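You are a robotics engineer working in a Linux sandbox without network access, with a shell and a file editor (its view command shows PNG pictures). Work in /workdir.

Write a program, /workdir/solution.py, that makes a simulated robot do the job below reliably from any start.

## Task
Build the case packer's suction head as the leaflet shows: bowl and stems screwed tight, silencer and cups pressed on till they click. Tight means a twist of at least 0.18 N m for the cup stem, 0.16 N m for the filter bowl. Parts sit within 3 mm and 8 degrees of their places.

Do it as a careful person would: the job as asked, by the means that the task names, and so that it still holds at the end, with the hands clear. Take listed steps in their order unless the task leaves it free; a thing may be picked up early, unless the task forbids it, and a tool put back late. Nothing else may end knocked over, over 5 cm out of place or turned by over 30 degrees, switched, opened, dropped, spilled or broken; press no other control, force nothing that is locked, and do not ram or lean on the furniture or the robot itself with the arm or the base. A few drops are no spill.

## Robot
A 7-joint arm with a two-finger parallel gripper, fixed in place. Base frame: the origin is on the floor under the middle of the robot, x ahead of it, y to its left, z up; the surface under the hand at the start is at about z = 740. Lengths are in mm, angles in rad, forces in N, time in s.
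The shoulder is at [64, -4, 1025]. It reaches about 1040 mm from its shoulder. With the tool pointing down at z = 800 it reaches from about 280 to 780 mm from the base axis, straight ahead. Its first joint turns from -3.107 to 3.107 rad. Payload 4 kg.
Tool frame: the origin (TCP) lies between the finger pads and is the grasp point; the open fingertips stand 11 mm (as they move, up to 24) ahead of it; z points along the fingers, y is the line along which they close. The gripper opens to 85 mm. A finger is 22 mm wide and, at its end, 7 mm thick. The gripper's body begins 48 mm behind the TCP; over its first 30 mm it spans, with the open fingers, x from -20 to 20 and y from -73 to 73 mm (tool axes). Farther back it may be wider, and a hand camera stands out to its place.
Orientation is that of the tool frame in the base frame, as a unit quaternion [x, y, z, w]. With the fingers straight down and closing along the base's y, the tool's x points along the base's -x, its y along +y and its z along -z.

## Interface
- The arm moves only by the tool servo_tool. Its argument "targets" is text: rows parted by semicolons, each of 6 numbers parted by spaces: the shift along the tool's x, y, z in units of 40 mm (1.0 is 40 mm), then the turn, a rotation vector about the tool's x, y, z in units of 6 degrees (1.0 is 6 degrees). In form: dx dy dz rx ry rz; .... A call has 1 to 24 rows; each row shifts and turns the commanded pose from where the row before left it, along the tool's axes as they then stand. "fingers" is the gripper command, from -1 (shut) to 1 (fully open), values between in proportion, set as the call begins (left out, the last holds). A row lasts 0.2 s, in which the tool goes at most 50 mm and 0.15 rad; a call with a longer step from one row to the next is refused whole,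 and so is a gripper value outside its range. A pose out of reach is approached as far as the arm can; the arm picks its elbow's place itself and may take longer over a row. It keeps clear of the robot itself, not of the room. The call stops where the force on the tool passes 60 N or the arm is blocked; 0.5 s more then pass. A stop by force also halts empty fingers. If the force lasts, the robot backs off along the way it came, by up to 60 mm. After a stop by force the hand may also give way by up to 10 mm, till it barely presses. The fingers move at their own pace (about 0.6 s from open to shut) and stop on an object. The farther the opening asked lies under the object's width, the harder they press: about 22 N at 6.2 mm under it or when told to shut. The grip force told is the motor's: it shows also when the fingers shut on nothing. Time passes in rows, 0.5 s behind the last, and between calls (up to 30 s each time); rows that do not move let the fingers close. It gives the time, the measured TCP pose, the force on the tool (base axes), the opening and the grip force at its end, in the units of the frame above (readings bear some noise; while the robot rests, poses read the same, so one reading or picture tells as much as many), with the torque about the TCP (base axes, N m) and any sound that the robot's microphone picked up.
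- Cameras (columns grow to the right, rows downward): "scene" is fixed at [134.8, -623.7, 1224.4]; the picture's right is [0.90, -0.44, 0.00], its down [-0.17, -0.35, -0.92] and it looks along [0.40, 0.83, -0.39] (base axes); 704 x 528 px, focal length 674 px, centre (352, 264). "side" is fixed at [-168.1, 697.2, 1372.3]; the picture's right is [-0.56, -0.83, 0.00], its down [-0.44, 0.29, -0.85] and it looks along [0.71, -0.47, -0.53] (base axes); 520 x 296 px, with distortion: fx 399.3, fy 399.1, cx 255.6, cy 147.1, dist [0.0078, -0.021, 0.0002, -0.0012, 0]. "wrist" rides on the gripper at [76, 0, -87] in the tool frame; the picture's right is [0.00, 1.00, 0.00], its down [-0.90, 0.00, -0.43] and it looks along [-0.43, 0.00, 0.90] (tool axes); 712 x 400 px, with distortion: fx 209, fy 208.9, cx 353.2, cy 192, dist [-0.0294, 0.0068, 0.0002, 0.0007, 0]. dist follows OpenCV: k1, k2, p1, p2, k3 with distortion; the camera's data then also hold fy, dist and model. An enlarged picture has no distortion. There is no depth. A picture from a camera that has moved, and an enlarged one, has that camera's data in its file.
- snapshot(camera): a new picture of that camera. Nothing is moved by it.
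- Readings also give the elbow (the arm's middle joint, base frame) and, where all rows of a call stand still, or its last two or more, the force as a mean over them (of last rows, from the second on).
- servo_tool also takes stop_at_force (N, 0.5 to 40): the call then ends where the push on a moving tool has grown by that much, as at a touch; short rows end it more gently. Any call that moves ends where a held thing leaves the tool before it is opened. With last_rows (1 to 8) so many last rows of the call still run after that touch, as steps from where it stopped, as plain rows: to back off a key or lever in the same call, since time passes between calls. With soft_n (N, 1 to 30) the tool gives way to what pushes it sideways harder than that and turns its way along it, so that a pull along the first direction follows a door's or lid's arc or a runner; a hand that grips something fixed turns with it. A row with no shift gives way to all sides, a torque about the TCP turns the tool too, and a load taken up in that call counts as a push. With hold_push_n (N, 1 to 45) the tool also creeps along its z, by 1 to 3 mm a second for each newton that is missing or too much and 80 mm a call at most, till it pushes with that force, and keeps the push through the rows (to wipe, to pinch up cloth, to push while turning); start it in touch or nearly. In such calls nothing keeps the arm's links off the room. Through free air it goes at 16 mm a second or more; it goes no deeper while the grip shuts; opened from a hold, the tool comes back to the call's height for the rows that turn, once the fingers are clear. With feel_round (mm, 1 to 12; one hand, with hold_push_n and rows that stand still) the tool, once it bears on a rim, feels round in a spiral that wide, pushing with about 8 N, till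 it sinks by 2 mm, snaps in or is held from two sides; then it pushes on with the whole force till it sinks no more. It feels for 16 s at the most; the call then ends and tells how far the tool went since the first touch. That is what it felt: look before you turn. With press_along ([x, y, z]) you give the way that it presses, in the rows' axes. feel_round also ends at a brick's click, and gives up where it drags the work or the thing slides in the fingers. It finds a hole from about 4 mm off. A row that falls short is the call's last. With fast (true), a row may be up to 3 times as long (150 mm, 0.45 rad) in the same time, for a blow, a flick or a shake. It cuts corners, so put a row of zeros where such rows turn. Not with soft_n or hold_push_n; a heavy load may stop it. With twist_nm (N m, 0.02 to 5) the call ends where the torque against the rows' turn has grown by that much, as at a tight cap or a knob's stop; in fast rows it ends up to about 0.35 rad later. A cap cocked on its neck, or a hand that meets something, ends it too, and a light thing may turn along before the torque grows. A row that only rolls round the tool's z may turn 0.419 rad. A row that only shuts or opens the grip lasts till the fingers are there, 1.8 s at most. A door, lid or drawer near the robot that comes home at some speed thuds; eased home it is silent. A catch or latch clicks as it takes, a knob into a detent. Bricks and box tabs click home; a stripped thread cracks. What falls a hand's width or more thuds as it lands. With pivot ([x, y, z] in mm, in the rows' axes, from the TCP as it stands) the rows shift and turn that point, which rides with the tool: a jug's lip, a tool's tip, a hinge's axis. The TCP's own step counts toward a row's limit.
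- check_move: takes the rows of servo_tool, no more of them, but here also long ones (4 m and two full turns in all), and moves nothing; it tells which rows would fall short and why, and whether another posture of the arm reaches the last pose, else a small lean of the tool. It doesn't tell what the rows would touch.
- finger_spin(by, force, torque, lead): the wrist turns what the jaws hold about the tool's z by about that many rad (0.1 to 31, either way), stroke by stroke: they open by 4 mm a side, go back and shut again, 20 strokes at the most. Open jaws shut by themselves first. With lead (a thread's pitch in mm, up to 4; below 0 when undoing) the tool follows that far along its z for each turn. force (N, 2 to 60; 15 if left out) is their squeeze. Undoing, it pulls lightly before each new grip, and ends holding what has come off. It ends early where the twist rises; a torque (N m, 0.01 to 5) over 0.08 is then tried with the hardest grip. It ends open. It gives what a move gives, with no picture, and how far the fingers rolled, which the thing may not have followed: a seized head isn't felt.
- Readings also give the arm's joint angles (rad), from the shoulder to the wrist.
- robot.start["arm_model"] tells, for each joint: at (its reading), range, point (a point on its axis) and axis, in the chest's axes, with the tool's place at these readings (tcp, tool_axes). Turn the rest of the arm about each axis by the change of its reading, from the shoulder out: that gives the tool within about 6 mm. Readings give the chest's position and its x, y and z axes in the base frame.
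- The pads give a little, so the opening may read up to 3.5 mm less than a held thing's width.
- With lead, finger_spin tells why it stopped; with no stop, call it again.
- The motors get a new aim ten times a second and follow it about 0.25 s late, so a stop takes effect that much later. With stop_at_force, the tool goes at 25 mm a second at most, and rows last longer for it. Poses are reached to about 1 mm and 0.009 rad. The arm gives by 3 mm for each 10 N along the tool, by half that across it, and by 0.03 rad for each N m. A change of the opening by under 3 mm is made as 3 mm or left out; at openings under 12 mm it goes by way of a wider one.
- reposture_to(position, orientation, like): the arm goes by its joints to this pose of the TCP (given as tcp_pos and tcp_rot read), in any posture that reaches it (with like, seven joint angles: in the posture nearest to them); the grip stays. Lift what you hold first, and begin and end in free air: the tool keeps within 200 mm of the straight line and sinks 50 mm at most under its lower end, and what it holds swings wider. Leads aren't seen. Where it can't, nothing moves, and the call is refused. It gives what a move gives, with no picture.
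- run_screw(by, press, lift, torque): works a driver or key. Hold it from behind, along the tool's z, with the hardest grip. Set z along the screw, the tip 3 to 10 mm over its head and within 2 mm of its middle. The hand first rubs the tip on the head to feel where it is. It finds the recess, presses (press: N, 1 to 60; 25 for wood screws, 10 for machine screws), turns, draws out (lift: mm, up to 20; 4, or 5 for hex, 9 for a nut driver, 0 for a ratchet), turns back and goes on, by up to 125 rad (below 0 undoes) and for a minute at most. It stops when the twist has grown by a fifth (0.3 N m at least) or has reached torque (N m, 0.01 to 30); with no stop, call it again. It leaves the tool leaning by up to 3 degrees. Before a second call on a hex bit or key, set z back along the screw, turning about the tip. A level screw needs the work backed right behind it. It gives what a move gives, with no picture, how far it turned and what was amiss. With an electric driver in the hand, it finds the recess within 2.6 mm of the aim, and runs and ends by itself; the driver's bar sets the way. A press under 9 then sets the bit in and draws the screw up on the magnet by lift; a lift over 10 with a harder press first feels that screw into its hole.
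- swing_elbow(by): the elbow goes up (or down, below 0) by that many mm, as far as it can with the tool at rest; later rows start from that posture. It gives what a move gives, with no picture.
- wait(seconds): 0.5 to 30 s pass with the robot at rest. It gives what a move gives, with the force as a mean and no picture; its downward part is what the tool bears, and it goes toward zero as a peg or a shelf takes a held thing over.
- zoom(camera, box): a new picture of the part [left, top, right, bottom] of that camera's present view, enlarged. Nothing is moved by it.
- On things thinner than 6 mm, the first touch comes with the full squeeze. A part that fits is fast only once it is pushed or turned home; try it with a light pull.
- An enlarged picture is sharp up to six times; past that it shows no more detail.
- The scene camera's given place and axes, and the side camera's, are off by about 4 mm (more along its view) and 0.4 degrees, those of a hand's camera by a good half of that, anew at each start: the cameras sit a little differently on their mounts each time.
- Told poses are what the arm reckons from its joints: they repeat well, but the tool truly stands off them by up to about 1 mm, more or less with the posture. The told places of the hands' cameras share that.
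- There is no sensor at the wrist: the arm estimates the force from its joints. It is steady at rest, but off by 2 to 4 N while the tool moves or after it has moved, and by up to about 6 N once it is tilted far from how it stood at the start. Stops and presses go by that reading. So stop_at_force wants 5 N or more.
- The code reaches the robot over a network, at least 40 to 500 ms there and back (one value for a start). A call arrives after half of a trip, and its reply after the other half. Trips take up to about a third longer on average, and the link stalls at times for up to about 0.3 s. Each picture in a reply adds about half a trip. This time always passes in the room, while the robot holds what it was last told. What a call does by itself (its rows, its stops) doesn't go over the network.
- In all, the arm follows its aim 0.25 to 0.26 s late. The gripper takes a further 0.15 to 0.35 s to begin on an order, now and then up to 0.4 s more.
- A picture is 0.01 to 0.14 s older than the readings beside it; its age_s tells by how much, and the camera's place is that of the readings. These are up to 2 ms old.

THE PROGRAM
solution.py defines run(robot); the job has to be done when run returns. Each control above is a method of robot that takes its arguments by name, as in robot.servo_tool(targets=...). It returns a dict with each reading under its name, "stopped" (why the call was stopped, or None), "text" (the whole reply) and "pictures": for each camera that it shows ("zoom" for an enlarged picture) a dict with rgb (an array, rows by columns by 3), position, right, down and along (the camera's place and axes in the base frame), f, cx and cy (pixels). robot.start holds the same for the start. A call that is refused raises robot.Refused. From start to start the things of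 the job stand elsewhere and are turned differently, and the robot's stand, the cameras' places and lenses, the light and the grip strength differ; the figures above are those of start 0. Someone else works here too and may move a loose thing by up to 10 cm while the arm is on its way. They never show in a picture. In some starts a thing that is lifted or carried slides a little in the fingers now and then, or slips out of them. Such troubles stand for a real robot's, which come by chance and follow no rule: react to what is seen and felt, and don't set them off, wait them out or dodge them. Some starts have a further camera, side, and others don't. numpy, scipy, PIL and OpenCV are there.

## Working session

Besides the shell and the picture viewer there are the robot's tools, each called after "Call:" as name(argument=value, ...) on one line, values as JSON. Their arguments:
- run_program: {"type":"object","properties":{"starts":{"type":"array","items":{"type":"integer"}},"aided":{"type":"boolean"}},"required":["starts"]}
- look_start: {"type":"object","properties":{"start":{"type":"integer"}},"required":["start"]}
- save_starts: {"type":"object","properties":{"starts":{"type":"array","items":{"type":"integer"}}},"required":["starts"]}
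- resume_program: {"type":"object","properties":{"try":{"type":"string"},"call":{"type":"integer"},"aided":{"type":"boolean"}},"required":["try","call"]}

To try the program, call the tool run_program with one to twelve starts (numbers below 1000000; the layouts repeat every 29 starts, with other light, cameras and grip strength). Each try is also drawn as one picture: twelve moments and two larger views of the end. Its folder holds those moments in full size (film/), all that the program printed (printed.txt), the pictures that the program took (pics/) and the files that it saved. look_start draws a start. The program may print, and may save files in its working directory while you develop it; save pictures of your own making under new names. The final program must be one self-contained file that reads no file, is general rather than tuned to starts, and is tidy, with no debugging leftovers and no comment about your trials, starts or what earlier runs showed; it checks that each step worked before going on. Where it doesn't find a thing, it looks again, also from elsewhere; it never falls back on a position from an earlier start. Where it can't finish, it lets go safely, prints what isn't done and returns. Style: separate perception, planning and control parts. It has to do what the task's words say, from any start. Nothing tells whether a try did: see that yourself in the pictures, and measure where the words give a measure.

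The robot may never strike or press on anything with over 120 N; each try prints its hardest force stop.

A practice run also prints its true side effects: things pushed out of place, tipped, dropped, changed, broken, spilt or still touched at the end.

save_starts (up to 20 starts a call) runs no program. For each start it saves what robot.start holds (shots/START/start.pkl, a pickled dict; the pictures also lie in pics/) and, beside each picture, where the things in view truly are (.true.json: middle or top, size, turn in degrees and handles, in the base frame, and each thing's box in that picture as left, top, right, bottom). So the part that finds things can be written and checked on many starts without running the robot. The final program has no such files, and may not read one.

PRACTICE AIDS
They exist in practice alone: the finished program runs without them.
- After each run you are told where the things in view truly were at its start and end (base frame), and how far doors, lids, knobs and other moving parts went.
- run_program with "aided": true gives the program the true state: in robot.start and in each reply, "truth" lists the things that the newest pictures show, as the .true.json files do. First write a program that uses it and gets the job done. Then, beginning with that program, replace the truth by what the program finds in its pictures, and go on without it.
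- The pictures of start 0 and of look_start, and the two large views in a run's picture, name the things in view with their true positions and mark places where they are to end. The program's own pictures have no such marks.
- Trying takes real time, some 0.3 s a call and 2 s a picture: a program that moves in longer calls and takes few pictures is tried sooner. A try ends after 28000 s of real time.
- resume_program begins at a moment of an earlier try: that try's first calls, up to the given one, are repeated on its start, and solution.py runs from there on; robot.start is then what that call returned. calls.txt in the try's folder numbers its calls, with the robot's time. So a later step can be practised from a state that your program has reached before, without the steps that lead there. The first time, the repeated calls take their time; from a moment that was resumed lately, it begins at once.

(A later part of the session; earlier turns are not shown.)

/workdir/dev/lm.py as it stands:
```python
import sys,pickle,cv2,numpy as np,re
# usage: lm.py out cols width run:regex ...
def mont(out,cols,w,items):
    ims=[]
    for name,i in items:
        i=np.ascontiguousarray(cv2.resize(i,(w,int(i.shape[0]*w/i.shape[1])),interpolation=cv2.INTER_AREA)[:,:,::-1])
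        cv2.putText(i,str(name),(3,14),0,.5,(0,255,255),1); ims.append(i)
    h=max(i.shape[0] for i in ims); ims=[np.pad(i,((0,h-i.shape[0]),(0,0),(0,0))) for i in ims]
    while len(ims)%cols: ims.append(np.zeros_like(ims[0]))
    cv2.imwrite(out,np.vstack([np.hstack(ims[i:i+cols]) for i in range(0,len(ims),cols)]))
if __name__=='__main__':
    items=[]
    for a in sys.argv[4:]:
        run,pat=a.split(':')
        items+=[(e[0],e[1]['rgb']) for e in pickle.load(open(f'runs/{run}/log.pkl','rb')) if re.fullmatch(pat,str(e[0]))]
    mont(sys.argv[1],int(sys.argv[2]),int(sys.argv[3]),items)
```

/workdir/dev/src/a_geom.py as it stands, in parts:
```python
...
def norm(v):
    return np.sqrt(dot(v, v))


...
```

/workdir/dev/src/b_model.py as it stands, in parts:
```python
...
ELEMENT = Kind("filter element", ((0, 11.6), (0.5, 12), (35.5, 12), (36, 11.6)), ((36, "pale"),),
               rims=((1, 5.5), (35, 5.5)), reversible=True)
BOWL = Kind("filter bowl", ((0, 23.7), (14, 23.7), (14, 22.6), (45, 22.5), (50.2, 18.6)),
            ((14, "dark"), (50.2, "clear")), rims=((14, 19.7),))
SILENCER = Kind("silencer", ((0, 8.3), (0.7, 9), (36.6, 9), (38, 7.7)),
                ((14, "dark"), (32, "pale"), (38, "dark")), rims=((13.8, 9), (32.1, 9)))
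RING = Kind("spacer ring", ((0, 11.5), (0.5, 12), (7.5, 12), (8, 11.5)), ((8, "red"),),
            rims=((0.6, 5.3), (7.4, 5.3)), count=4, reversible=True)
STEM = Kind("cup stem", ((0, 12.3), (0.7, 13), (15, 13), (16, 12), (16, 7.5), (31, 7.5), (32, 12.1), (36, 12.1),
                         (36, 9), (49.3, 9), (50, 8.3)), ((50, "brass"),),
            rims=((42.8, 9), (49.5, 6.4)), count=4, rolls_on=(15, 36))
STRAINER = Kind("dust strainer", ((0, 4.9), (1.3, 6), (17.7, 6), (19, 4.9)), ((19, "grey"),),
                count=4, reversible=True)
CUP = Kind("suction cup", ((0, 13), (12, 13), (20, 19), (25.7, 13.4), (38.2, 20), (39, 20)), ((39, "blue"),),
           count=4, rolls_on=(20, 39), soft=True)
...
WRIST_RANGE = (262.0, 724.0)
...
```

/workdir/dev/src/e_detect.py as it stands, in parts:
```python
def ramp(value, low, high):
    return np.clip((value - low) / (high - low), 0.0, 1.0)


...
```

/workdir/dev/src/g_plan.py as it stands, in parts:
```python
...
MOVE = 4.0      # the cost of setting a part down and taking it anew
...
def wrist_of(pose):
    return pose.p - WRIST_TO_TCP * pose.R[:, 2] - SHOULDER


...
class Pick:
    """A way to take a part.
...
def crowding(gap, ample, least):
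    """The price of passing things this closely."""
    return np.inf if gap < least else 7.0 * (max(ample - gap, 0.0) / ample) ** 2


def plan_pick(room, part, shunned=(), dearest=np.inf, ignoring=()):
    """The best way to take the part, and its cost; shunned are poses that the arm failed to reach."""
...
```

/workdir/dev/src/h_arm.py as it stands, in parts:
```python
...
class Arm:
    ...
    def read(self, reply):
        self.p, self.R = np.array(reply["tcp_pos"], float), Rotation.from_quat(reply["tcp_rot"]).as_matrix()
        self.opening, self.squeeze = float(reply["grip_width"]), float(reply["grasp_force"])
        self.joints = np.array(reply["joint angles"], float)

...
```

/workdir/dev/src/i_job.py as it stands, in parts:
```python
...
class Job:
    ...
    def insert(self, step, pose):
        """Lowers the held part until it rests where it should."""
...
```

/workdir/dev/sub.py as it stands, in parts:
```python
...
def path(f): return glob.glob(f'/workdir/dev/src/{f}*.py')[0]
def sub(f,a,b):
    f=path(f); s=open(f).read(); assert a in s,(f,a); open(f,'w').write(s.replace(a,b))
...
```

```bash
cd /workdir; cat dev/src/g_plan.py; sed -n 55,70p dev/src/b_model.py; sed -n 1,25p dev/ol.py; cat dev/build.sh
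```

```text
# ======================================================================================
# Planning
# ======================================================================================


@dataclass(frozen=True)
class Handling:
    """How a kind of part is gripped."""
    width: float        # the opening that the fingers read on it
    height: float       # where on the standing part the pads bear
    overlap: float      # how far the fingertips reach past that place
    lying_height: float  # the same on the lying part
    give: float = 4.5   # how much less than that width they may read


HANDLING = {
    ELEMENT: Handling(23.4, 29.0, 9.0, 20.0),
    BOWL: Handling(45.2, 25.0, 11.0, 24.0),
    SILENCER: Handling(18.0, 25.0, 9.0, 20.0),
    RING: Handling(23.5, 6.0, 4.5, 4.0),
    STEM: Handling(25.6, 14.0, 8.5, 15.0),
    STRAINER: Handling(12.0, 15.5, 5.0, 10.0),
    CUP: Handling(38.0, 33.0, 9.0, 27.0, give=15.0),
}
LIGHT_GRIP = 36.0   # the opening that holds a cup and leaves it round enough to go on its stem
TIP_CLEARANCE = 1.5
MOVE = 4.0      # the cost of setting a part down and taking it anew
LEAN_RANGE = np.radians([-62, 42])
TOPPLING_SLANT = 0.86
MAX_ROLL = 1.75


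@lru_cache(maxsize=None)
def hand_points(opening):
    return np.vstack([box.surface(6.0 if box.half[0] < 12 else 10.0) for box in finger_boxes(opening)]
                     + [box.surface(17.0) for box in BODY_BOXES])


def wrist_of(pose):
    return pose.p - WRIST_TO_TCP * pose.R[:, 2] - SHOULDER


def easy_yaw(point):
    """The yaw that leaves the last joint in the middle of its range: the camera on the far side."""
    return np.pi + np.arctan2(point[1] - SHOULDER[1], point[0] - SHOULDER[0])


def roll_of(pose):
    return wrap(pose.yaw - easy_yaw(SHOULDER + wrist_of(pose)))


def joints_for(pose):
    """The joint angles with the elbow straight up, or None out of the arm's range."""
    wrist = wrist_of(pose)
    cosine = (wrist @ wrist - UPPER_ARM ** 2 - FOREARM ** 2) / (2 * UPPER_ARM * FOREARM)
    if abs(cosine) > 1:
        return None
    base, elbow = np.arctan2(wrist[1], wrist[0]), np.arccos(cosine)
    shoulder = (np.arctan2(norm(wrist[:2]), wrist[2])
                - np.arctan2(FOREARM * np.sin(elbow), UPPER_ARM + FOREARM * cosine))
    hand = (rot_z(base) @ rot_y(shoulder + elbow)).T @ pose.R @ rot_z(np.pi)
    swivel, bend = -np.arctan2(hand[1, 2], hand[0, 2]), np.arccos(np.clip(hand[2, 2], -1, 1))
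    roll = -np.arctan2(hand[2, 1], -hand[2, 0])
    if abs(swivel) > np.pi / 2:
        swivel, bend, roll = wrap(swivel + np.pi), -bend, wrap(roll + np.pi)
    return np.array([base, shoulder, 0.0, elbow, swivel, bend, roll])


def reachable(pose):
    joints = joints_for(pose)
    return (WRIST_RANGE[0] < norm(wrist_of(pose)) < WRIST_RANGE[1] and abs(roll_of(pose)) < MAX_ROLL
            and abs(joints[5]) < WRIST_BEND_LIMIT and abs(joints[6]) < 2.6)


def strain(pose):
    """A cost that grows as the arm nears being stretched or folded."""
    distance = norm(wrist_of(pose))
    return float(ramp(distance, WRIST_RANGE[1] - 35, WRIST_RANGE[1]) + ramp(-distance, -WRIST_RANGE[0] - 25, -WRIST_RANGE[0]))


class Room:
    """What the robot knows of the table and the things on it."""

    def __init__(self, plate, furniture, table):
        self.plate, self.furniture, self.table = plate, furniture, table
        self.loose, self.mounted = [], []

    @property
    def fixed(self):
        return self.plate.boxes + self.plate.fittings + self.furniture + self.mounted

    def on_table(self, point, margin):
        return cv2.pointPolygonTest(self.table, (float(point[0]), float(point[1])), True) > margin

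    def add(self, part):
        self.remove(part)
        self.loose.insert(0, part)

    def remove(self, part):
        self.loose = [other for other in self.loose if norm(other.middle - part.middle) > 6]

    def in_front_of(self, part, eye):
        """The known things that may hide some of a loose part from there."""
        support = self.support(part)
        upright = [thing for thing in self.plate.fittings + self.mounted
                   if not support or norm((thing.middle - eye)[:2]) < norm((part.middle - eye)[:2])]
        return [thing for thing in [self.plate.slab] + upright if thing not in support]

    def at_site(self, point):
        """The fittings and mounted parts that stand at that place, from the lowest up."""
        return [part for part in self.plate.fittings + self.mounted if norm((part.foot - point)[:2]) < 5]

    def support(self, part):
        """What a loose part rests on, other than the table."""
        return [self.plate.slab] + self.at_site(part.middle) if part.bottom > PLATE_Z - 10 else []

    def gap(self, points, without=(), enough=25.0):
        """The least distance from the points to anything but the table, at most `enough`."""
        points = points[np.argsort(points[:, 2])]
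        low, high = points.min(0), points.max(0)
        for thing in self.fixed + self.loose:
            extent = (np.abs(thing.R) @ thing.half if isinstance(thing, Box)
                      else np.abs(thing.axis) * thing.kind.length / 2 + thing.kind.radius)
            reach = extent + max(enough, 0.0)
            if (thing.middle + reach > low).all() and (thing.middle - reach < high).all() and thing not in without:
                near = points[:np.searchsorted(points[:, 2], thing.middle[2] + reach[2]) + 1]
                enough = min(enough, thing.distance(near).min())
        return enough

    def hand_gap(self, pose, opening, held=None, without=(), enough=25.0):
        """The room left round the hand and what it holds (given in the tool's frame)."""
        points = hand_points(round(opening))
        behind_pads = points[points[:, 2] < fingertip(opening) - 30]
        enough = min(enough, pose.p[2] + (behind_pads @ pose.R[2]).min() - TABLE_Z)
        if held is not None:
            points = np.vstack([points, held.circles(held.kind.profile, 12).reshape(-1, 3)])
        return self.gap(pose.p + points @ pose.R.T, without, enough)

    def in_the_jaws(self, pick):
        """Whether the closing fingers would meet another loose part."""
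        near = [other for other in self.loose if 6 < norm(other.middle - pick.part.middle) < 80]
        return any(other.distance(pick.grasp.p + hand_points(round(opening)) @ pick.grasp.R.T).min() < 0
                   for other in near for opening in (pick.width, (pick.width + pick.opening) / 2))


@dataclass
class Pick:
    """A way to take a part.

    `lean` is the tool's tilt that sets it down as wanted, `slack` how much wider than the part the
    fingers open, `aside` how far they stand off its middle. A shallow grip uses the pads' very ends.
    """
    part: Part
    yaw: float
    tilt: float
    lean: float
    endwise: bool = False
    slack: float = 16.0
    aside: float = 0.0
    shallow: bool = False

    @property
    def width(self):
        return self.part.kind.length if self.endwise else HANDLING[self.part.kind].width

    @property
    def opening(self):
        return min((self.part.kind.length if self.endwise else 2 * self.part.kind.radius) + self.slack, WIDE_OPEN)

    @property
    def ready_to_mount(self):
        return self.part.upright and self.tilt == 0.0 and self.aside == 0.0 and not self.shallow

    @cached_property
    def grasp(self):
        """The pose at which the pads cover the place to hold while their low corner stays clear."""
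        part, how = self.part, HANDLING[self.part.kind]
        sin, cos = abs(np.sin(self.tilt)), np.cos(self.tilt)
        if part.lies:
            height, overlap = part.kind.length / 2 if self.endwise else how.lying_height, 7.0
        else:
            height, overlap = how.height if part.upright else part.kind.length / 2, how.overlap
        overlap = 2.5 if self.shallow else overlap
        spare = part.at(height)[2] - part.bottom - TIP_CLEARANCE
        share = min(1.0, spare / (overlap * cos + PAD_HALF * sin))
        overlap, inset = share * overlap, share * PAD_HALF
        if part.lies and self.lean != self.tilt and not part.kind.flat:
            height = max(height, overlap * sin + (2 * PAD_HALF - inset) * cos + 2.0)
        x, _, z = Pose(STILL, self.yaw, self.tilt).R.T
        return Pose(part.at(height) - (fingertip(self.width) - overlap) * z
                    + np.sign(self.tilt) * (inset - PAD_HALF) * x + self.aside * heading(self.yaw), self.yaw, self.tilt)

    @cached_property
    def standoff(self):
        """The pose from which the camera sees the whole part beyond the fingertips."""
        grasp = self.grasp
        held = self.part.into(grasp)
        nearest = held.circles(held.kind.profile, 12)[..., 2].min()
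        return grasp.backed(fingertip(self.opening) - nearest + 16.0)


def pick_options(part):
    """All ways to take the part, each with a cost for the moves that it leaves to be done."""
    def moves_only(cost, pick):
        asides = (0.0, 7.0, -7.0) if abs(pick.tilt) < 0.45 else (0.0,)
        return [(cost + abs(pick.tilt) + 0.2 * abs(aside), replace(pick, aside=aside)) for aside in asides]

    tilts = np.radians([0, 12, -12, 24, -24, 32, -36, 40, -45, -54, -61])
    options = []
    if part.lies:
        for way in [part] + ([replace(part, axis=-part.axis)] if part.kind.reversible else []):
            for sign, yaw in ((1, way.yaw), (-1, way.yaw + np.pi)):
                for tilt in tilts:
                    lean = tilt + sign * (TOPPLING_SLANT if part.kind.flat else np.pi / 2 - np.arcsin(way.axis[2]))
                    options.append((MOVE + abs(tilt) + abs(lean) ** 2 - 1.2, Pick(way, yaw, tilt, lean)))
                    options += moves_only(2 * MOVE, Pick(way, yaw, tilt, tilt))
                    if not part.kind.soft:
                        options += moves_only(2 * MOVE + 1, Pick(way, yaw + np.pi / 2, tilt, tilt, endwise=True))
                    options += [(2 * MOVE + 1 + abs(tilt) + 4 * abs(skew),
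                                 Pick(way, yaw + skew, tilt, tilt, slack=16 + 45 * abs(skew)))
                                for skew in (0.22, -0.22, 0.44, -0.44)]
    else:
        for yaw in easy_yaw(part.middle) + np.radians(np.arange(-105, 106, 15)):
            options += [(0.0, Pick(part, yaw, 0.0, 0.0))] if part.upright else []
            for tilt in tilts:
                options += moves_only(MOVE if part.upright else 3 * MOVE, Pick(part, yaw, tilt, tilt))
                if tilt and not part.upright:
                    lean = tilt - np.sign(tilt) * (np.pi / 2 + lying_rise(part.kind))
                    options.append((2 * MOVE, Pick(part, yaw, tilt, lean)))
    return [(cost, pick) for cost, pick in options if LEAN_RANGE[0] < pick.lean < LEAN_RANGE[1]]


def tight_options(part, plate):
    """More finely graded ways that only get a part out of a tight place."""
    if part.lies:
        moves, tilts, asides = 2, (0, 7, -7, 16, -16), (0.0, 8.0, -8.0)
        ways = [(part.yaw + quarter * np.pi / 2 + skew, quarter % 2 == 1, abs(skew))
                for quarter in range(0, 4, 2 if part.kind.soft else 1) for skew in np.linspace(-0.6, 0.6, 9)]
    else:
        moves, tilts, asides = 1 if part.upright else 3, (0, 3, -3, 6, -6, 9, -9, 16, -16), (0.0, 4.0, -4.0, 8.0, -8.0)
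        ways = [(plate.yaw + quarter * np.pi / 2, False, 0.0) for quarter in range(4)]
    return [(moves * MOVE + 1.5 + abs(tilt) + 0.2 * abs(aside) + 4 * skew + shallow,
             Pick(part, yaw, tilt, tilt, endwise, 16 + (15 if endwise else 45) * skew, aside, shallow))
            for yaw, endwise, skew in ways if skew < 0.35 or not endwise
            for tilt in np.radians(tilts) for aside in asides for shallow in (False, True)]


def lying_rise(kind):
    return np.arcsin(Part.lying(kind, (0.0, 0.0), 0.0, 0.0).axis[2])


def cheapest(options, price):
    """The option with the least sum of its own cost and its price, which is never below zero."""
    best, best_total = None, np.inf
    for cost, option in sorted(options, key=lambda entry: entry[0]):
        if cost >= best_total:
            break
        total = cost + price(option)
        if total < best_total:
            best, best_total = option, total
    return best, best_total


def crowding(gap, ample, least):
    """The price of passing things this closely."""
    return np.inf if gap < least else 7.0 * (max(ample - gap, 0.0) / ample) ** 2


def plan_pick(room, part, shunned=(), dearest=np.inf, ignoring=()):
    """The best way to take the part, and its cost; shunned are poses that the arm failed to reach."""
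    def price(pick):
        grasp = pick.grasp
        if not (reachable(grasp) and reachable(pick.standoff)) or is_among(grasp, shunned):
            return np.inf
        gap, standoff, held = 9.0, pick.standoff, pick.part.into(grasp)
        for pose, carried in ((grasp, None), (standoff, held), (grasp.backed(15.0), None),
                              (standoff.shifted(20 * UP), held), (standoff.shifted(45 * UP), held)):
            gap = room.hand_gap(pose, pick.opening, carried, [part, *room.support(part), *ignoring], gap)
            if gap < 0.5:
                return np.inf
        return (crowding(gap, 9.0, 0.5) + crowding(gap, 2.5, 0.5) + 3 * MOVE * room.in_the_jaws(pick)
                + 0.3 * abs(roll_of(grasp)) + strain(grasp))

    options = [option for option in pick_options(part) + tight_options(part, room.plate) if option[0] < dearest]
    return cheapest(options + [(cost + 0.8, replace(pick, slack=pick.slack - 8)) for cost, pick in options], price)


def plan_fetch(room, parts, hand, shunned):
    """The best way to take one of the parts, else a neighbour that is in the way; those on the plate go first."""
    def best(candidates):
        plans = [plan_pick(room, part, shunned) for part in candidates]
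        plans = [(cost + norm(pick.part.middle - hand.p) / 1000 - 20 * bool(room.support(pick.part)), pick)
                 for pick, cost in plans if pick]
        return min(plans, key=lambda plan: plan[0])[1] if plans else None

    return best(parts) or best(other for part in parts for other in room.loose
                               if other is not part and norm(other.middle - part.middle) < 110
                               and plan_pick(room, part, shunned, ignoring=[other])[0])


def is_among(pose, others):
    return any(abs(wrap(pose.yaw - other.yaw)) < 0.2 and abs(pose.tilt - other.tilt) < 0.1
               and norm((pose.p - other.p)[:2]) < 70 for other in others)


def plan_set_down(room, held, width, lean, start, shunned=()):
    """The pose that rests the held part on a free spot where it is easy to take again."""
    def price(pose):
        gap = 20.0
        for step, opening in ((pose, width + 14), (pose.shifted(35 * UP), width), (pose.backed(50.0), width + 14)):
            gap = room.hand_gap(step, opening, enough=gap)
        resting = held.out_of(pose)
        if gap < 4.0 or resting.upright:
            return crowding(gap, 20.0, 4.0)
        moves_left = 1 if resting.lies else 2
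        return crowding(gap, 20.0, 4.0) + plan_pick(room, resting, shunned, (moves_left + 0.9) * MOVE)[1] - moves_left * MOVE

    options = []
    for radius in np.arange(380.0, 700.0, 35.0):
        for azimuth in np.radians(np.arange(-54, 55, 4.5)):
            spot = radius * heading(azimuth) + (TABLE_Z + 15) * UP
            free = room.gap(np.array([spot, spot + 25 * UP]), enough=110.0)
            if free < 45 or not room.on_table(spot, 90) or any(norm((spot - bad.p)[:2]) < 90 for bad in shunned):
                continue
            for roll in (0.0, 0.55, -0.55, 1.1, -1.1, 1.6, -1.6):
                pose = Pose(spot, easy_yaw(spot) + roll, lean)
                resting = held.out_of(pose)
                pose = pose.shifted(np.r_[(spot - resting.middle)[:2], TABLE_Z - resting.bottom])
                if all(map(reachable, (pose, pose.shifted(60 * UP), pose.backed(50.0)))):
                    way = norm(spot - start.p) + norm(spot[:2] - room.plate.xy)
                    options.append((way / 400 + (110 - free) / 25 + 0.6 * abs(roll) + 2 * strain(pose), pose))
    return cheapest(options, price)[0]


def plan_mount(room, seated, held, opening):
    """The pose, straight from above, that puts the held part where it is to sit."""
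    def price(pose):
        return crowding(room.hand_gap(pose, opening, without=room.support(seated), enough=10.0), 10.0, -3.0)

    options = []
    for roll in np.radians(np.arange(-90, 91, 15)):
        pose = Pose(seated.foot, easy_yaw(seated.foot) + roll)
        pose = pose.shifted(seated.foot - held.out_of(pose).foot)
        if reachable(pose) and reachable(pose.shifted(60 * UP)):
            options.append((0.5 * abs(roll), pose))
    return cheapest(options, price)[0]


def plan_nudge(room, part, yaw):
    """A pick round a part on its site, crosswise to that yaw and as wide as there is room for; or None."""
    picks = [Pick(part, yaw + turn, 0.0, 0.0, slack=slack) for slack in (44, 28, 14) for turn in (np.pi / 2, -np.pi / 2)]
    return next((pick for pick in picks if reachable(pick.grasp) and reachable(pick.grasp.shifted(60 * UP))
                 and room.hand_gap(pick.grasp, pick.opening, without=room.support(part)) > 2.0), None)


def sweep(start, goal):
    """Poses a row apart that swing the wrist round the arm's base from start to goal."""
    def polar(pose):
        wrist = wrist_of(pose)
        return np.array([norm(wrist[:2]), np.arctan2(wrist[1], wrist[0]), pose.p[2], roll_of(pose), pose.tilt])

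    def pose_at(share):
        radius, azimuth, z, roll, tilt = first + share * (last - first)
        pose = Pose(SHOULDER + radius * heading(azimuth), np.pi + azimuth + roll, tilt)
        return pose.shifted(WRIST_TO_TCP * pose.R[:, 2]).at_height(z)

    first, last = polar(start), polar(goal)
    rough = [pose_at(share) for share in np.linspace(0, 1, 9)]
    count = 8 * max(max(norm(b.p - a.p) / 45, np.hypot(b.yaw - a.yaw, b.tilt - a.tilt) / 0.135)
                    for a, b in zip(rough, rough[1:]))
    return [pose_at(share) for share in np.linspace(0, 1, int(count) + 2)[1:]]


def plan_route(room, start, goal, opening, held=None):
    """Up, across and down to the goal, no higher than it takes to pass over everything."""
    best_gap, best = -np.inf, None
    for z in [goal.p[2]] + [z for z in np.arange(800.0, 1020.0, 30.0) if z > goal.p[2] + 10]:
        ends = [pose if pose.p[2] >= z else within_reach(pose.at_height(z)) for pose in (start, goal)]
        routes = [sweep(*ends)]
        if z > 900:
            middle = routes[0][len(routes[0]) // 2]
            drawn_in = within_reach(middle, 420.0)
            routes.append(sweep(ends[0], drawn_in) + sweep(drawn_in, ends[1]))
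        for across_way in routes:
            gap = 22.0
            if norm((goal.p - start.p)[:2]) > 12 or abs(wrap(goal.yaw - start.yaw)) + abs(goal.tilt - start.tilt) > 0.1:
                for pose in across_way[:-1] or across_way:
                    gap = room.hand_gap(pose, opening, held, enough=gap)
                    if held is not None:
                        gap = min(gap, held.out_of(pose).bottom - TABLE_Z)
                    if gap <= best_gap:
                        break
            if gap > best_gap:
                best_gap, best = gap, [ends[0]] + across_way + [goal]
            if best_gap >= 22.0:
                return best
    return best


def within_reach(pose, limit=WRIST_RANGE[1] + 3):
    """The pose, moved toward or away from the arm's base if the wrist would be out of range."""
    wrist = wrist_of(pose)
    low, high = (np.sqrt(max(distance ** 2 - wrist[2] ** 2, 0.0)) for distance in (WRIST_RANGE[0] - 6, limit))
    radius = norm(wrist[:2])
    return pose.shifted((np.clip(radius, low, high) / radius - 1) * wrist * (1, 1, 0))


def camera_at(position, yaw, tilt=0.0):
    """The tool pose that puts the camera there."""
    pose = Pose(np.asarray(position, float), yaw, tilt)
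    return pose.shifted(-pose.R @ CAMERA_IN_TOOL)


def survey_poses(start, staggered=False):
    """Two arcs of views over the table, beginning on the side where the hand is."""
    side = 1.0 if start.p[1] > 0 else -1.0
    arcs = (((430.0, -8, (62, 31, 0, -31, -62)), (725.0, -27, (-50, -30, -10, 10, 30, 50))) if not staggered else
            ((420.0, 6, (48, 16, -16, -48)), (600.0, -10, (-60, -40, -20, 0, 20, 40, 60)),
             (760.0, -32, (40, 20, 0, -20, -40))))
    spots = [(radius * heading(side * np.radians(azimuth)) + 1090 * UP, np.radians(tilt))
             for radius, tilt, azimuths in arcs for azimuth in azimuths]
    return [within_reach(camera_at(spot, easy_yaw(spot), tilt)) for spot, tilt in spots]


def calibration_poses(plate):
    """Views of the plate from two heights and all round, the camera always over the plate.

    The two from its ends tell a turn of the plate from a turn of the camera on its mount.
    """
    poses = []
    for roll, height, aside in ((-90, 235, 0), (0, 235, -105), (0, 235, 105), (90, 235, 0), (45, 160, 0), (-45, 160, 0)):
        yaw = easy_yaw(plate.point((0.0, 0.0))) + np.radians(roll)
        spot = (aside, 0.0) - 0.45 * PLATE_HALF * heading(yaw - plate.yaw)[:2]
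        poses.append(within_reach(camera_at(plate.point(np.clip(spot, 6 - PLATE_HALF, PLATE_HALF - 6), height), yaw)))
    return poses


def plan_looks(room, point):
    """Poses for wide views of a place from two sides."""
    poses = []
    for roll in (0.55, -0.55):
        options = []
        for height in (270.0, 320.0):
            for tilt in np.radians([-10, -22, -34]):
                for back in (0.0, 70.0, 140.0):
                    yaw = easy_yaw(point) + roll
                    spot = np.array([*point[:2], TABLE_Z + height]) + (back - 30) * heading(yaw)
                    pose = camera_at(spot, yaw, tilt)
                    if reachable(pose):
                        options.append((height / 100 + abs(tilt + back / 300 + 0.15) * 3 + back / 70, pose))
        best = cheapest(options, lambda pose: crowding(room.hand_gap(pose, WIDE_OPEN), 25.0, 15.0))[0]
        poses += [best] if best else []
    return poses


def settled(part):
    """How a part that is let go on the table will rest."""
    if part.lies:
        return Part.lying(part.kind, part.middle, part.yaw, TABLE_Z)
    return Part(part.kind, np.r_[part.middle[:2], TABLE_Z + part.kind.length / 2], UP if part.upright else -UP)


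def centred(held, endwise):
    """The part, in the tool's frame, after the closing pads have centred and squared it."""
    axis = np.array([0.0, np.sign(held.axis[1]), 0.0]) if endwise else unit(held.axis * (1, 0, 1))
    return Part(held.kind, held.middle * (1, 0, 1), axis)


def squared_up(held, lean):
    """The lean nearest to the given one at which the held part would rest as it is let go."""
    pose = Pose(STILL, 0.0, lean)
    now = held.out_of(pose)
    if abs(now.axis[1]) > 0.7 or held.kind.flat:
        return lean
    wanted = settled(now).axis
    return float(np.clip(lean + wrap(np.arctan2(wanted[2], wanted[0]) - np.arctan2(now.axis[2], now.axis[0])),
                         *LEAN_RANGE))


def adapted(room, pick, seen):
    """The pick for the part as a close look shows it, or None if it has to be planned anew."""
    if seen.axis @ pick.part.axis < 0.9:
        return None
    pick = replace(pick, part=seen, yaw=pick.yaw + (wrap(seen.yaw - pick.part.yaw) if seen.lies else 0.0))
    clear = room.hand_gap(pick.grasp, pick.opening, without=room.support(seen)) >= 0.5
    return pick if clear and reachable(pick.grasp) and reachable(pick.standoff) else None


            rims=((0.6, 5.3), (7.4, 5.3)), count=4, reversible=True)
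STEM = Kind("cup stem", ((0, 12.3), (0.7, 13), (15, 13), (16, 12), (16, 7.5), (31, 7.5), (32, 12.1), (36, 12.1),
                         (36, 9), (49.3, 9), (50, 8.3)), ((50, "brass"),),
            rims=((42.8, 9), (49.5, 6.4)), count=4, rolls_on=(15, 36))
STRAINER = Kind("dust strainer", ((0, 4.9), (1.3, 6), (17.7, 6), (19, 4.9)), ((19, "grey"),),
                count=4, reversible=True)
CUP = Kind("suction cup", ((0, 13), (12, 13), (20, 19), (25.7, 13.4), (38.2, 20), (39, 20)), ((39, "blue"),),
           count=4, rolls_on=(20, 39), soft=True)
KIT = (ELEMENT, BOWL, SILENCER, RING, STEM, STRAINER, CUP)

STUD = Kind("stud", ((0, 5), (17, 5), (18, 4)), ((18, "grey"),))
COLLAR = Kind("collar", ((0, 18.2), (8, 18.2)), ((8, "grey"),), ((8, 14.7),))
PIN = Kind("post", ((0, 5), (19, 5), (20, 4)), ((20, "grey"),))
HEX_NIPPLE = Kind("nipple", ((0, 8), (5, 8), (5, 4), (19, 4), (20, 3)), ((20, "grey"),))


# offline loader: exec the program's sections
import sys,pickle,glob,json,re,time; sys.path.insert(0,'/workdir/dev')
for _f in sorted(glob.glob('/workdir/dev/src/*.py')): exec(compile(open(_f).read(),_f,'exec'))
from lm import mont
np.set_printoptions(precision=2,suppress=True,linewidth=170)
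def pose_of(p,R):
    yaw=np.arctan2(-R[0,1],R[1,1]); z=R[:,2]; return Pose(np.array(p,float),yaw,np.arctan2(z@heading(yaw),-z[2]))
def views(run,pat='.*',mount=np.zeros(6)):
    out=[]
    for e in pickle.load(open(glob.glob(f'/workdir/runs/{run}*/log.pkl')[0],'rb')):
        if re.fullmatch(pat,str(e[0])):
            v=View(e[1],pose_of(e[2],e[3]),e[4],mount); v.name=e[0]; out.append(v)
    return out
def edge(im,mask,c=(255,255,0)):
    im=im.copy(); m=mask.astype('u1'); im[cv2.dilate(m,np.ones((3,3)))>m]=c; return im
def dots(im,uv,c=(255,255,0),r=.8):
    for u in np.reshape(uv,(-1,2)):
        if abs(u).max()<3000: cv2.circle(im,tuple((u*16).astype(int).tolist()),int(r*16),c,-1,cv2.LINE_AA,4)
    return im
KINDS={k.name:k for k in KIT+(STUD,COLLAR,PIN,HEX_NIPPLE)}
def rundir(run): return sorted(glob.glob(f'/workdir/runs/{run}*'))[0]
@lru_cache(None)
def bias(run):
    P=pickle.load(open(rundir(run)+'/pics.pkl','rb'))
    if 'bias' in P[0]: return P[0]['bias']
#!/bin/bash
cd /workdir; cat dev/src/*.py "$@" > solution.py; python3 -m py_compile solution.py && python3 -m pyflakes solution.py 2>/dev/null; wc -l solution.py
```

```bash
cd /workdir; cat dev/sub.py; python3 - <<'E'
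import sys; sys.path.insert(0,'dev')
from sub import sub
sub('g','''    distance = norm(wrist_of(pose))
    return float(ramp(distance, WRIST_RANGE[1] - 35, WRIST_RANGE[1]) + ramp(-distance, -WRIST_RANGE[0] - 25, -WRIST_RANGE[0]))
''','''    distance, (folded, stretched) = norm(wrist_of(pose)), WRIST_RANGE
    return float(ramp(distance, stretched - 35, stretched) + ramp(-distance, -folded - 25, -folded))
''')
sub('g','''        return crowding(gap, 20.0, 4.0) + plan_pick(room, resting, shunned, (moves_left + 0.9) * MOVE)[1] - moves_left * MOVE
''','''        next_cost = plan_pick(room, resting, shunned, (moves_left + 0.9) * MOVE)[1]
        return crowding(gap, 20.0, 4.0) + next_cost - moves_left * MOVE
''')
sub('g','''    picks = [Pick(part, yaw + turn, 0.0, 0.0, slack=slack) for slack in (44, 28, 14) for turn in (np.pi / 2, -np.pi / 2)]
''','''    picks = [Pick(part, yaw + turn, 0.0, 0.0, slack=slack)
             for slack in (44, 28, 14) for turn in (np.pi / 2, -np.pi / 2)]
''')
sub('g','''    poses = []
    for roll, height, aside in ((-90, 235, 0), (0, 235, -105), (0, 235, 105), (90, 235, 0), (45, 160, 0), (-45, 160, 0)):
''','''    poses = []
    views = (-90, 235, 0), (0, 235, -105), (0, 235, 105), (90, 235, 0), (45, 160, 0), (-45, 160, 0)
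    for roll, height, aside in views:
''')
sub('b','''KIT = (ELEMENT, BOWL, SILENCER, RING, STEM, STRAINER, CUP)
''','')
s=open('dev/ol.py').read()
s=s.replace("KINDS={k.name","KIT=(ELEMENT, BOWL, SILENCER, RING, STEM, STRAINER, CUP)\nKINDS={k.name")
open('dev/ol.py','w').write(s)
E
awk 'length>120{print FILENAME": "FNR": "length}' dev/src/*.py; dev/build.sh dev/dbg.py; cat dev/dbg.py; cat dev/audit.py; ls runs | tail -20; df -h /workdir | tail -1; free -g
```

```text
import glob
def path(f): return glob.glob(f'/workdir/dev/src/{f}*.py')[0]
def sub(f,a,b):
    f=path(f); s=open(f).read(); assert a in s,(f,a); open(f,'w').write(s.replace(a,b))
def between(f,a,b,new):
    f=path(f); s=open(f).read(); i=s.index(a); j=s.index(b,i) if b else len(s); open(f,'w').write(s[:i]+new+s[j:])
2311 solution.py

# ---------------- development only ----------------
import pickle, time, traceback
_L=open('log.txt','w'); _PICS=[]; _T0=time.time(); _N=[0]
np.set_printoptions(precision=2,suppress=True,linewidth=200)
def note(*a): print(*a,file=_L); _L.flush()
def _brief(r):
    t=r['text'].split('\n')
    s=' | '.join(l[:150] for l in t if not l.startswith(('elbow','chest','joints allow','tcp_rot','mean','picture','truth')))
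    for x,y in (('contact_force','F'),('wrist_torque','T'),('tcp_pos: ',''),('grip_width','w'),('grasp_force','g'),('clock: ',''),('joint angles','q')): s=s.replace(x,y)
    return s
_call=Arm.call
def _logged(self,tool,**k):
    import inspect
    who='<'.join(f.function for f in inspect.stack(0)[1:7] if f.function not in('run_rows','follow','_w','work_through','run','mount','_v','look_at','look','<module>','_run_code','feel_along','<genexpr>','<lambda>'))
    _N[0]+=1
    try: r=_call(self,tool,**k)
    except Setback as e: note(_N[0],tool,who,'REFUSED',e); raise
    if 'tcp_pos' in r: self.reply=r
    a={x:(round(y,2) if isinstance(y,float) else y) for x,y in k.items() if x not in('targets','camera','like','orientation','position')}
    if 'targets' in k: a['n']=k['targets'].count(';')+1
    if tool in('zoom','snapshot'):
        pic=dict(next(iter(r['pictures'].values()))); pic['rgb']=cv2.imencode('.png',pic['rgb'])[1]
        _PICS.append(dict(name=who,pic=pic,p=self.pose.p,R=self.R,w=self.opening,mount=self.mount.copy(),bias=self.camera_bias,truth=r.get('truth'),fits=[],n=_N[0]))
        note(_N[0],tool,who,'pic',len(_PICS)-1,r.get('heard') or '')
    else: note(_N[0],tool[:5],who,a,_brief(r))
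    return r
Arm.call=_logged
_fit=fit_part
def fit_part(view,part,freedoms,hidden):
    f=_fit(view,part,freedoms,hidden)
    d=f.part.middle-part.middle
    note('   fit',part.kind.name,len(freedoms),'at',f.part.middle,'d_tool',view.pose.R.T@d,'turn %.1f match %.2f seen %.2f'%(np.degrees(np.arccos(np.clip(f.part.axis@part.axis,-1,1))),f.match,f.seen))
    _PICS[-1]['fits'].append((part.kind.name,len(freedoms),part.middle,part.axis,f.part.middle,f.part.axis,f.match))
    return f
def _wrap(owner,name,show):
    g=getattr(owner,name) if owner else globals()[name]
    def _w(*a,**k):
        t=time.time(); r=g(*a,**k); note('  ',name,show(r,*a),'(%.1fs)'%(time.time()-t)); return r
    setattr(owner,name,_w) if owner else globals().__setitem__(name,_w)
_pt=lambda p:'%s %s %s'%(p.kind.name.split()[-1],p.middle.round(),'up' if p.upright else 'yaw%.0f'%np.degrees(p.yaw) if p.lies else 'INV')
_wrap(None,'adjust_plate',lambda r,*a:(r[0].xy,round(np.degrees(r[0].yaw),2),r[1] if len(a[0])>1 else '',round(r[2],2)))
_wrap(None,'site_offset',lambda r,*a:r)
_wrap(Job,'update_parts',lambda r,s,*a:'; '.join(map(_pt,s.room.loose)))
_wrap(Job,'choose',lambda k,*a:'%s roll %.0f tilt %.0f lean %.0f end %d slack %d aside %d'%(_pt(k.part),np.degrees(roll_of(k.grasp)),np.degrees(k.tilt),np.degrees(k.lean),k.endwise,k.slack,k.aside))
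_wrap(Job,'measure_held',lambda r,s,*a:'%s held %s %s'%(r,s.held.middle,s.held.axis))
_wrap(Job,'examine',lambda r,s,st,*a:r and 'rise %.1f'%(r.foot[2]-PLATE_Z-st.seat))
_wrap(None,'find_on_plate',lambda r,*a:r and _pt(r))
_wrap(Job,'lower',lambda r,s,*a:'foot %.1f'%s.foot_height())
_wrap(Job,'nudge',lambda r,s,*a:r)
_wrap(Job,'work_through',lambda r,s,st:'DONE %s %s t=%.0f real=%.0f'%(st.kind.name,st.site,s.arm.reply['clock'],time.time()-_T0))
_print=print
def print(*a,**k):
    if 'file' not in k: note('## call',_N[0],*a); a=('[%d]'%_N[0],)+a
    _print(*a,**k)
def run(robot):
    if 'wrist' not in robot.start.get('pictures',{}) or robot.start.get('clock',1)>0:
        r=robot.wait(seconds=1.0); r['pictures']=robot.snapshot(camera='wrist')['pictures']; robot.start=r
    job=Job(robot)
    try: (globals().get('experiment') or Job.run)(job)
    except Exception: print(traceback.format_exc()[-900:])
    finally:
        pickle.dump(_PICS,open('pics.pkl','wb'))
        if job.room: pickle.dump(dict(plate=(job.room.plate.xy,job.room.plate.yaw),mount=job.arm.mount,furniture=[(b.middle,b.R,b.half) for b in job.room.furniture],table=job.room.table),open('room.pkl','wb'))
        _print('real %.0f s, cpu %.0f s'%(time.time()-_T0,time.process_time()))
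import sys,glob,re
for r in sorted(glob.glob(f'/workdir/runs/{sys.argv[1]}_start*')):
    ev='';rise=None;out=[];fmax=0
    for l in open(r+'/log.txt'):
        m=re.search(r'F: \[([^]]*)\]',l)
        if m: fmax=max(fmax,sum(float(x)**2 for x in m[1].split(','))**.5)
        if re.match(r'\d+ ',l):
            for w,c in (('snap','S'),('pop','P'),('thud','d'),('crack','X')):
                if re.search(r'(heard: [^|]*|pic \d+ .*)'+w,l): ev+=c
            if ' finge' in l[:12]: ev+='T' if 'rose to' in l else 'H' if 'too hard' in l else '.' if 'stopped' not in l else '?'
        m=re.search(r'examine rise (\S+)',l)
        if m: rise=m[1]
        m=re.search(r'DONE (\w+ )?(\w+) \(',l)
        if m:
            if m[2] in('bowl','silencer','stem','cup') or ev: out.append('%s:%s(%s)'%(m[2][:2],ev,rise))
            ev=''
    print(r[-2:],'F%.0f'%fmax,' '.join(out))
027_start29
027_start30
027_start32
027_start33
027_start34
027_start35
027_start8
028_start7
029_start36
029_start37
029_start38
029_start39
029_start40
029_start41
029_start42
029_start43
029_start44
029_start45
029_start47
029_start48
/dev/vda        252G  6.7G   75G   9% /
               total        used        free      shared  buff/cache   available
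Mem:               3           0           3           0           0           3
Swap:              0           0           0
```

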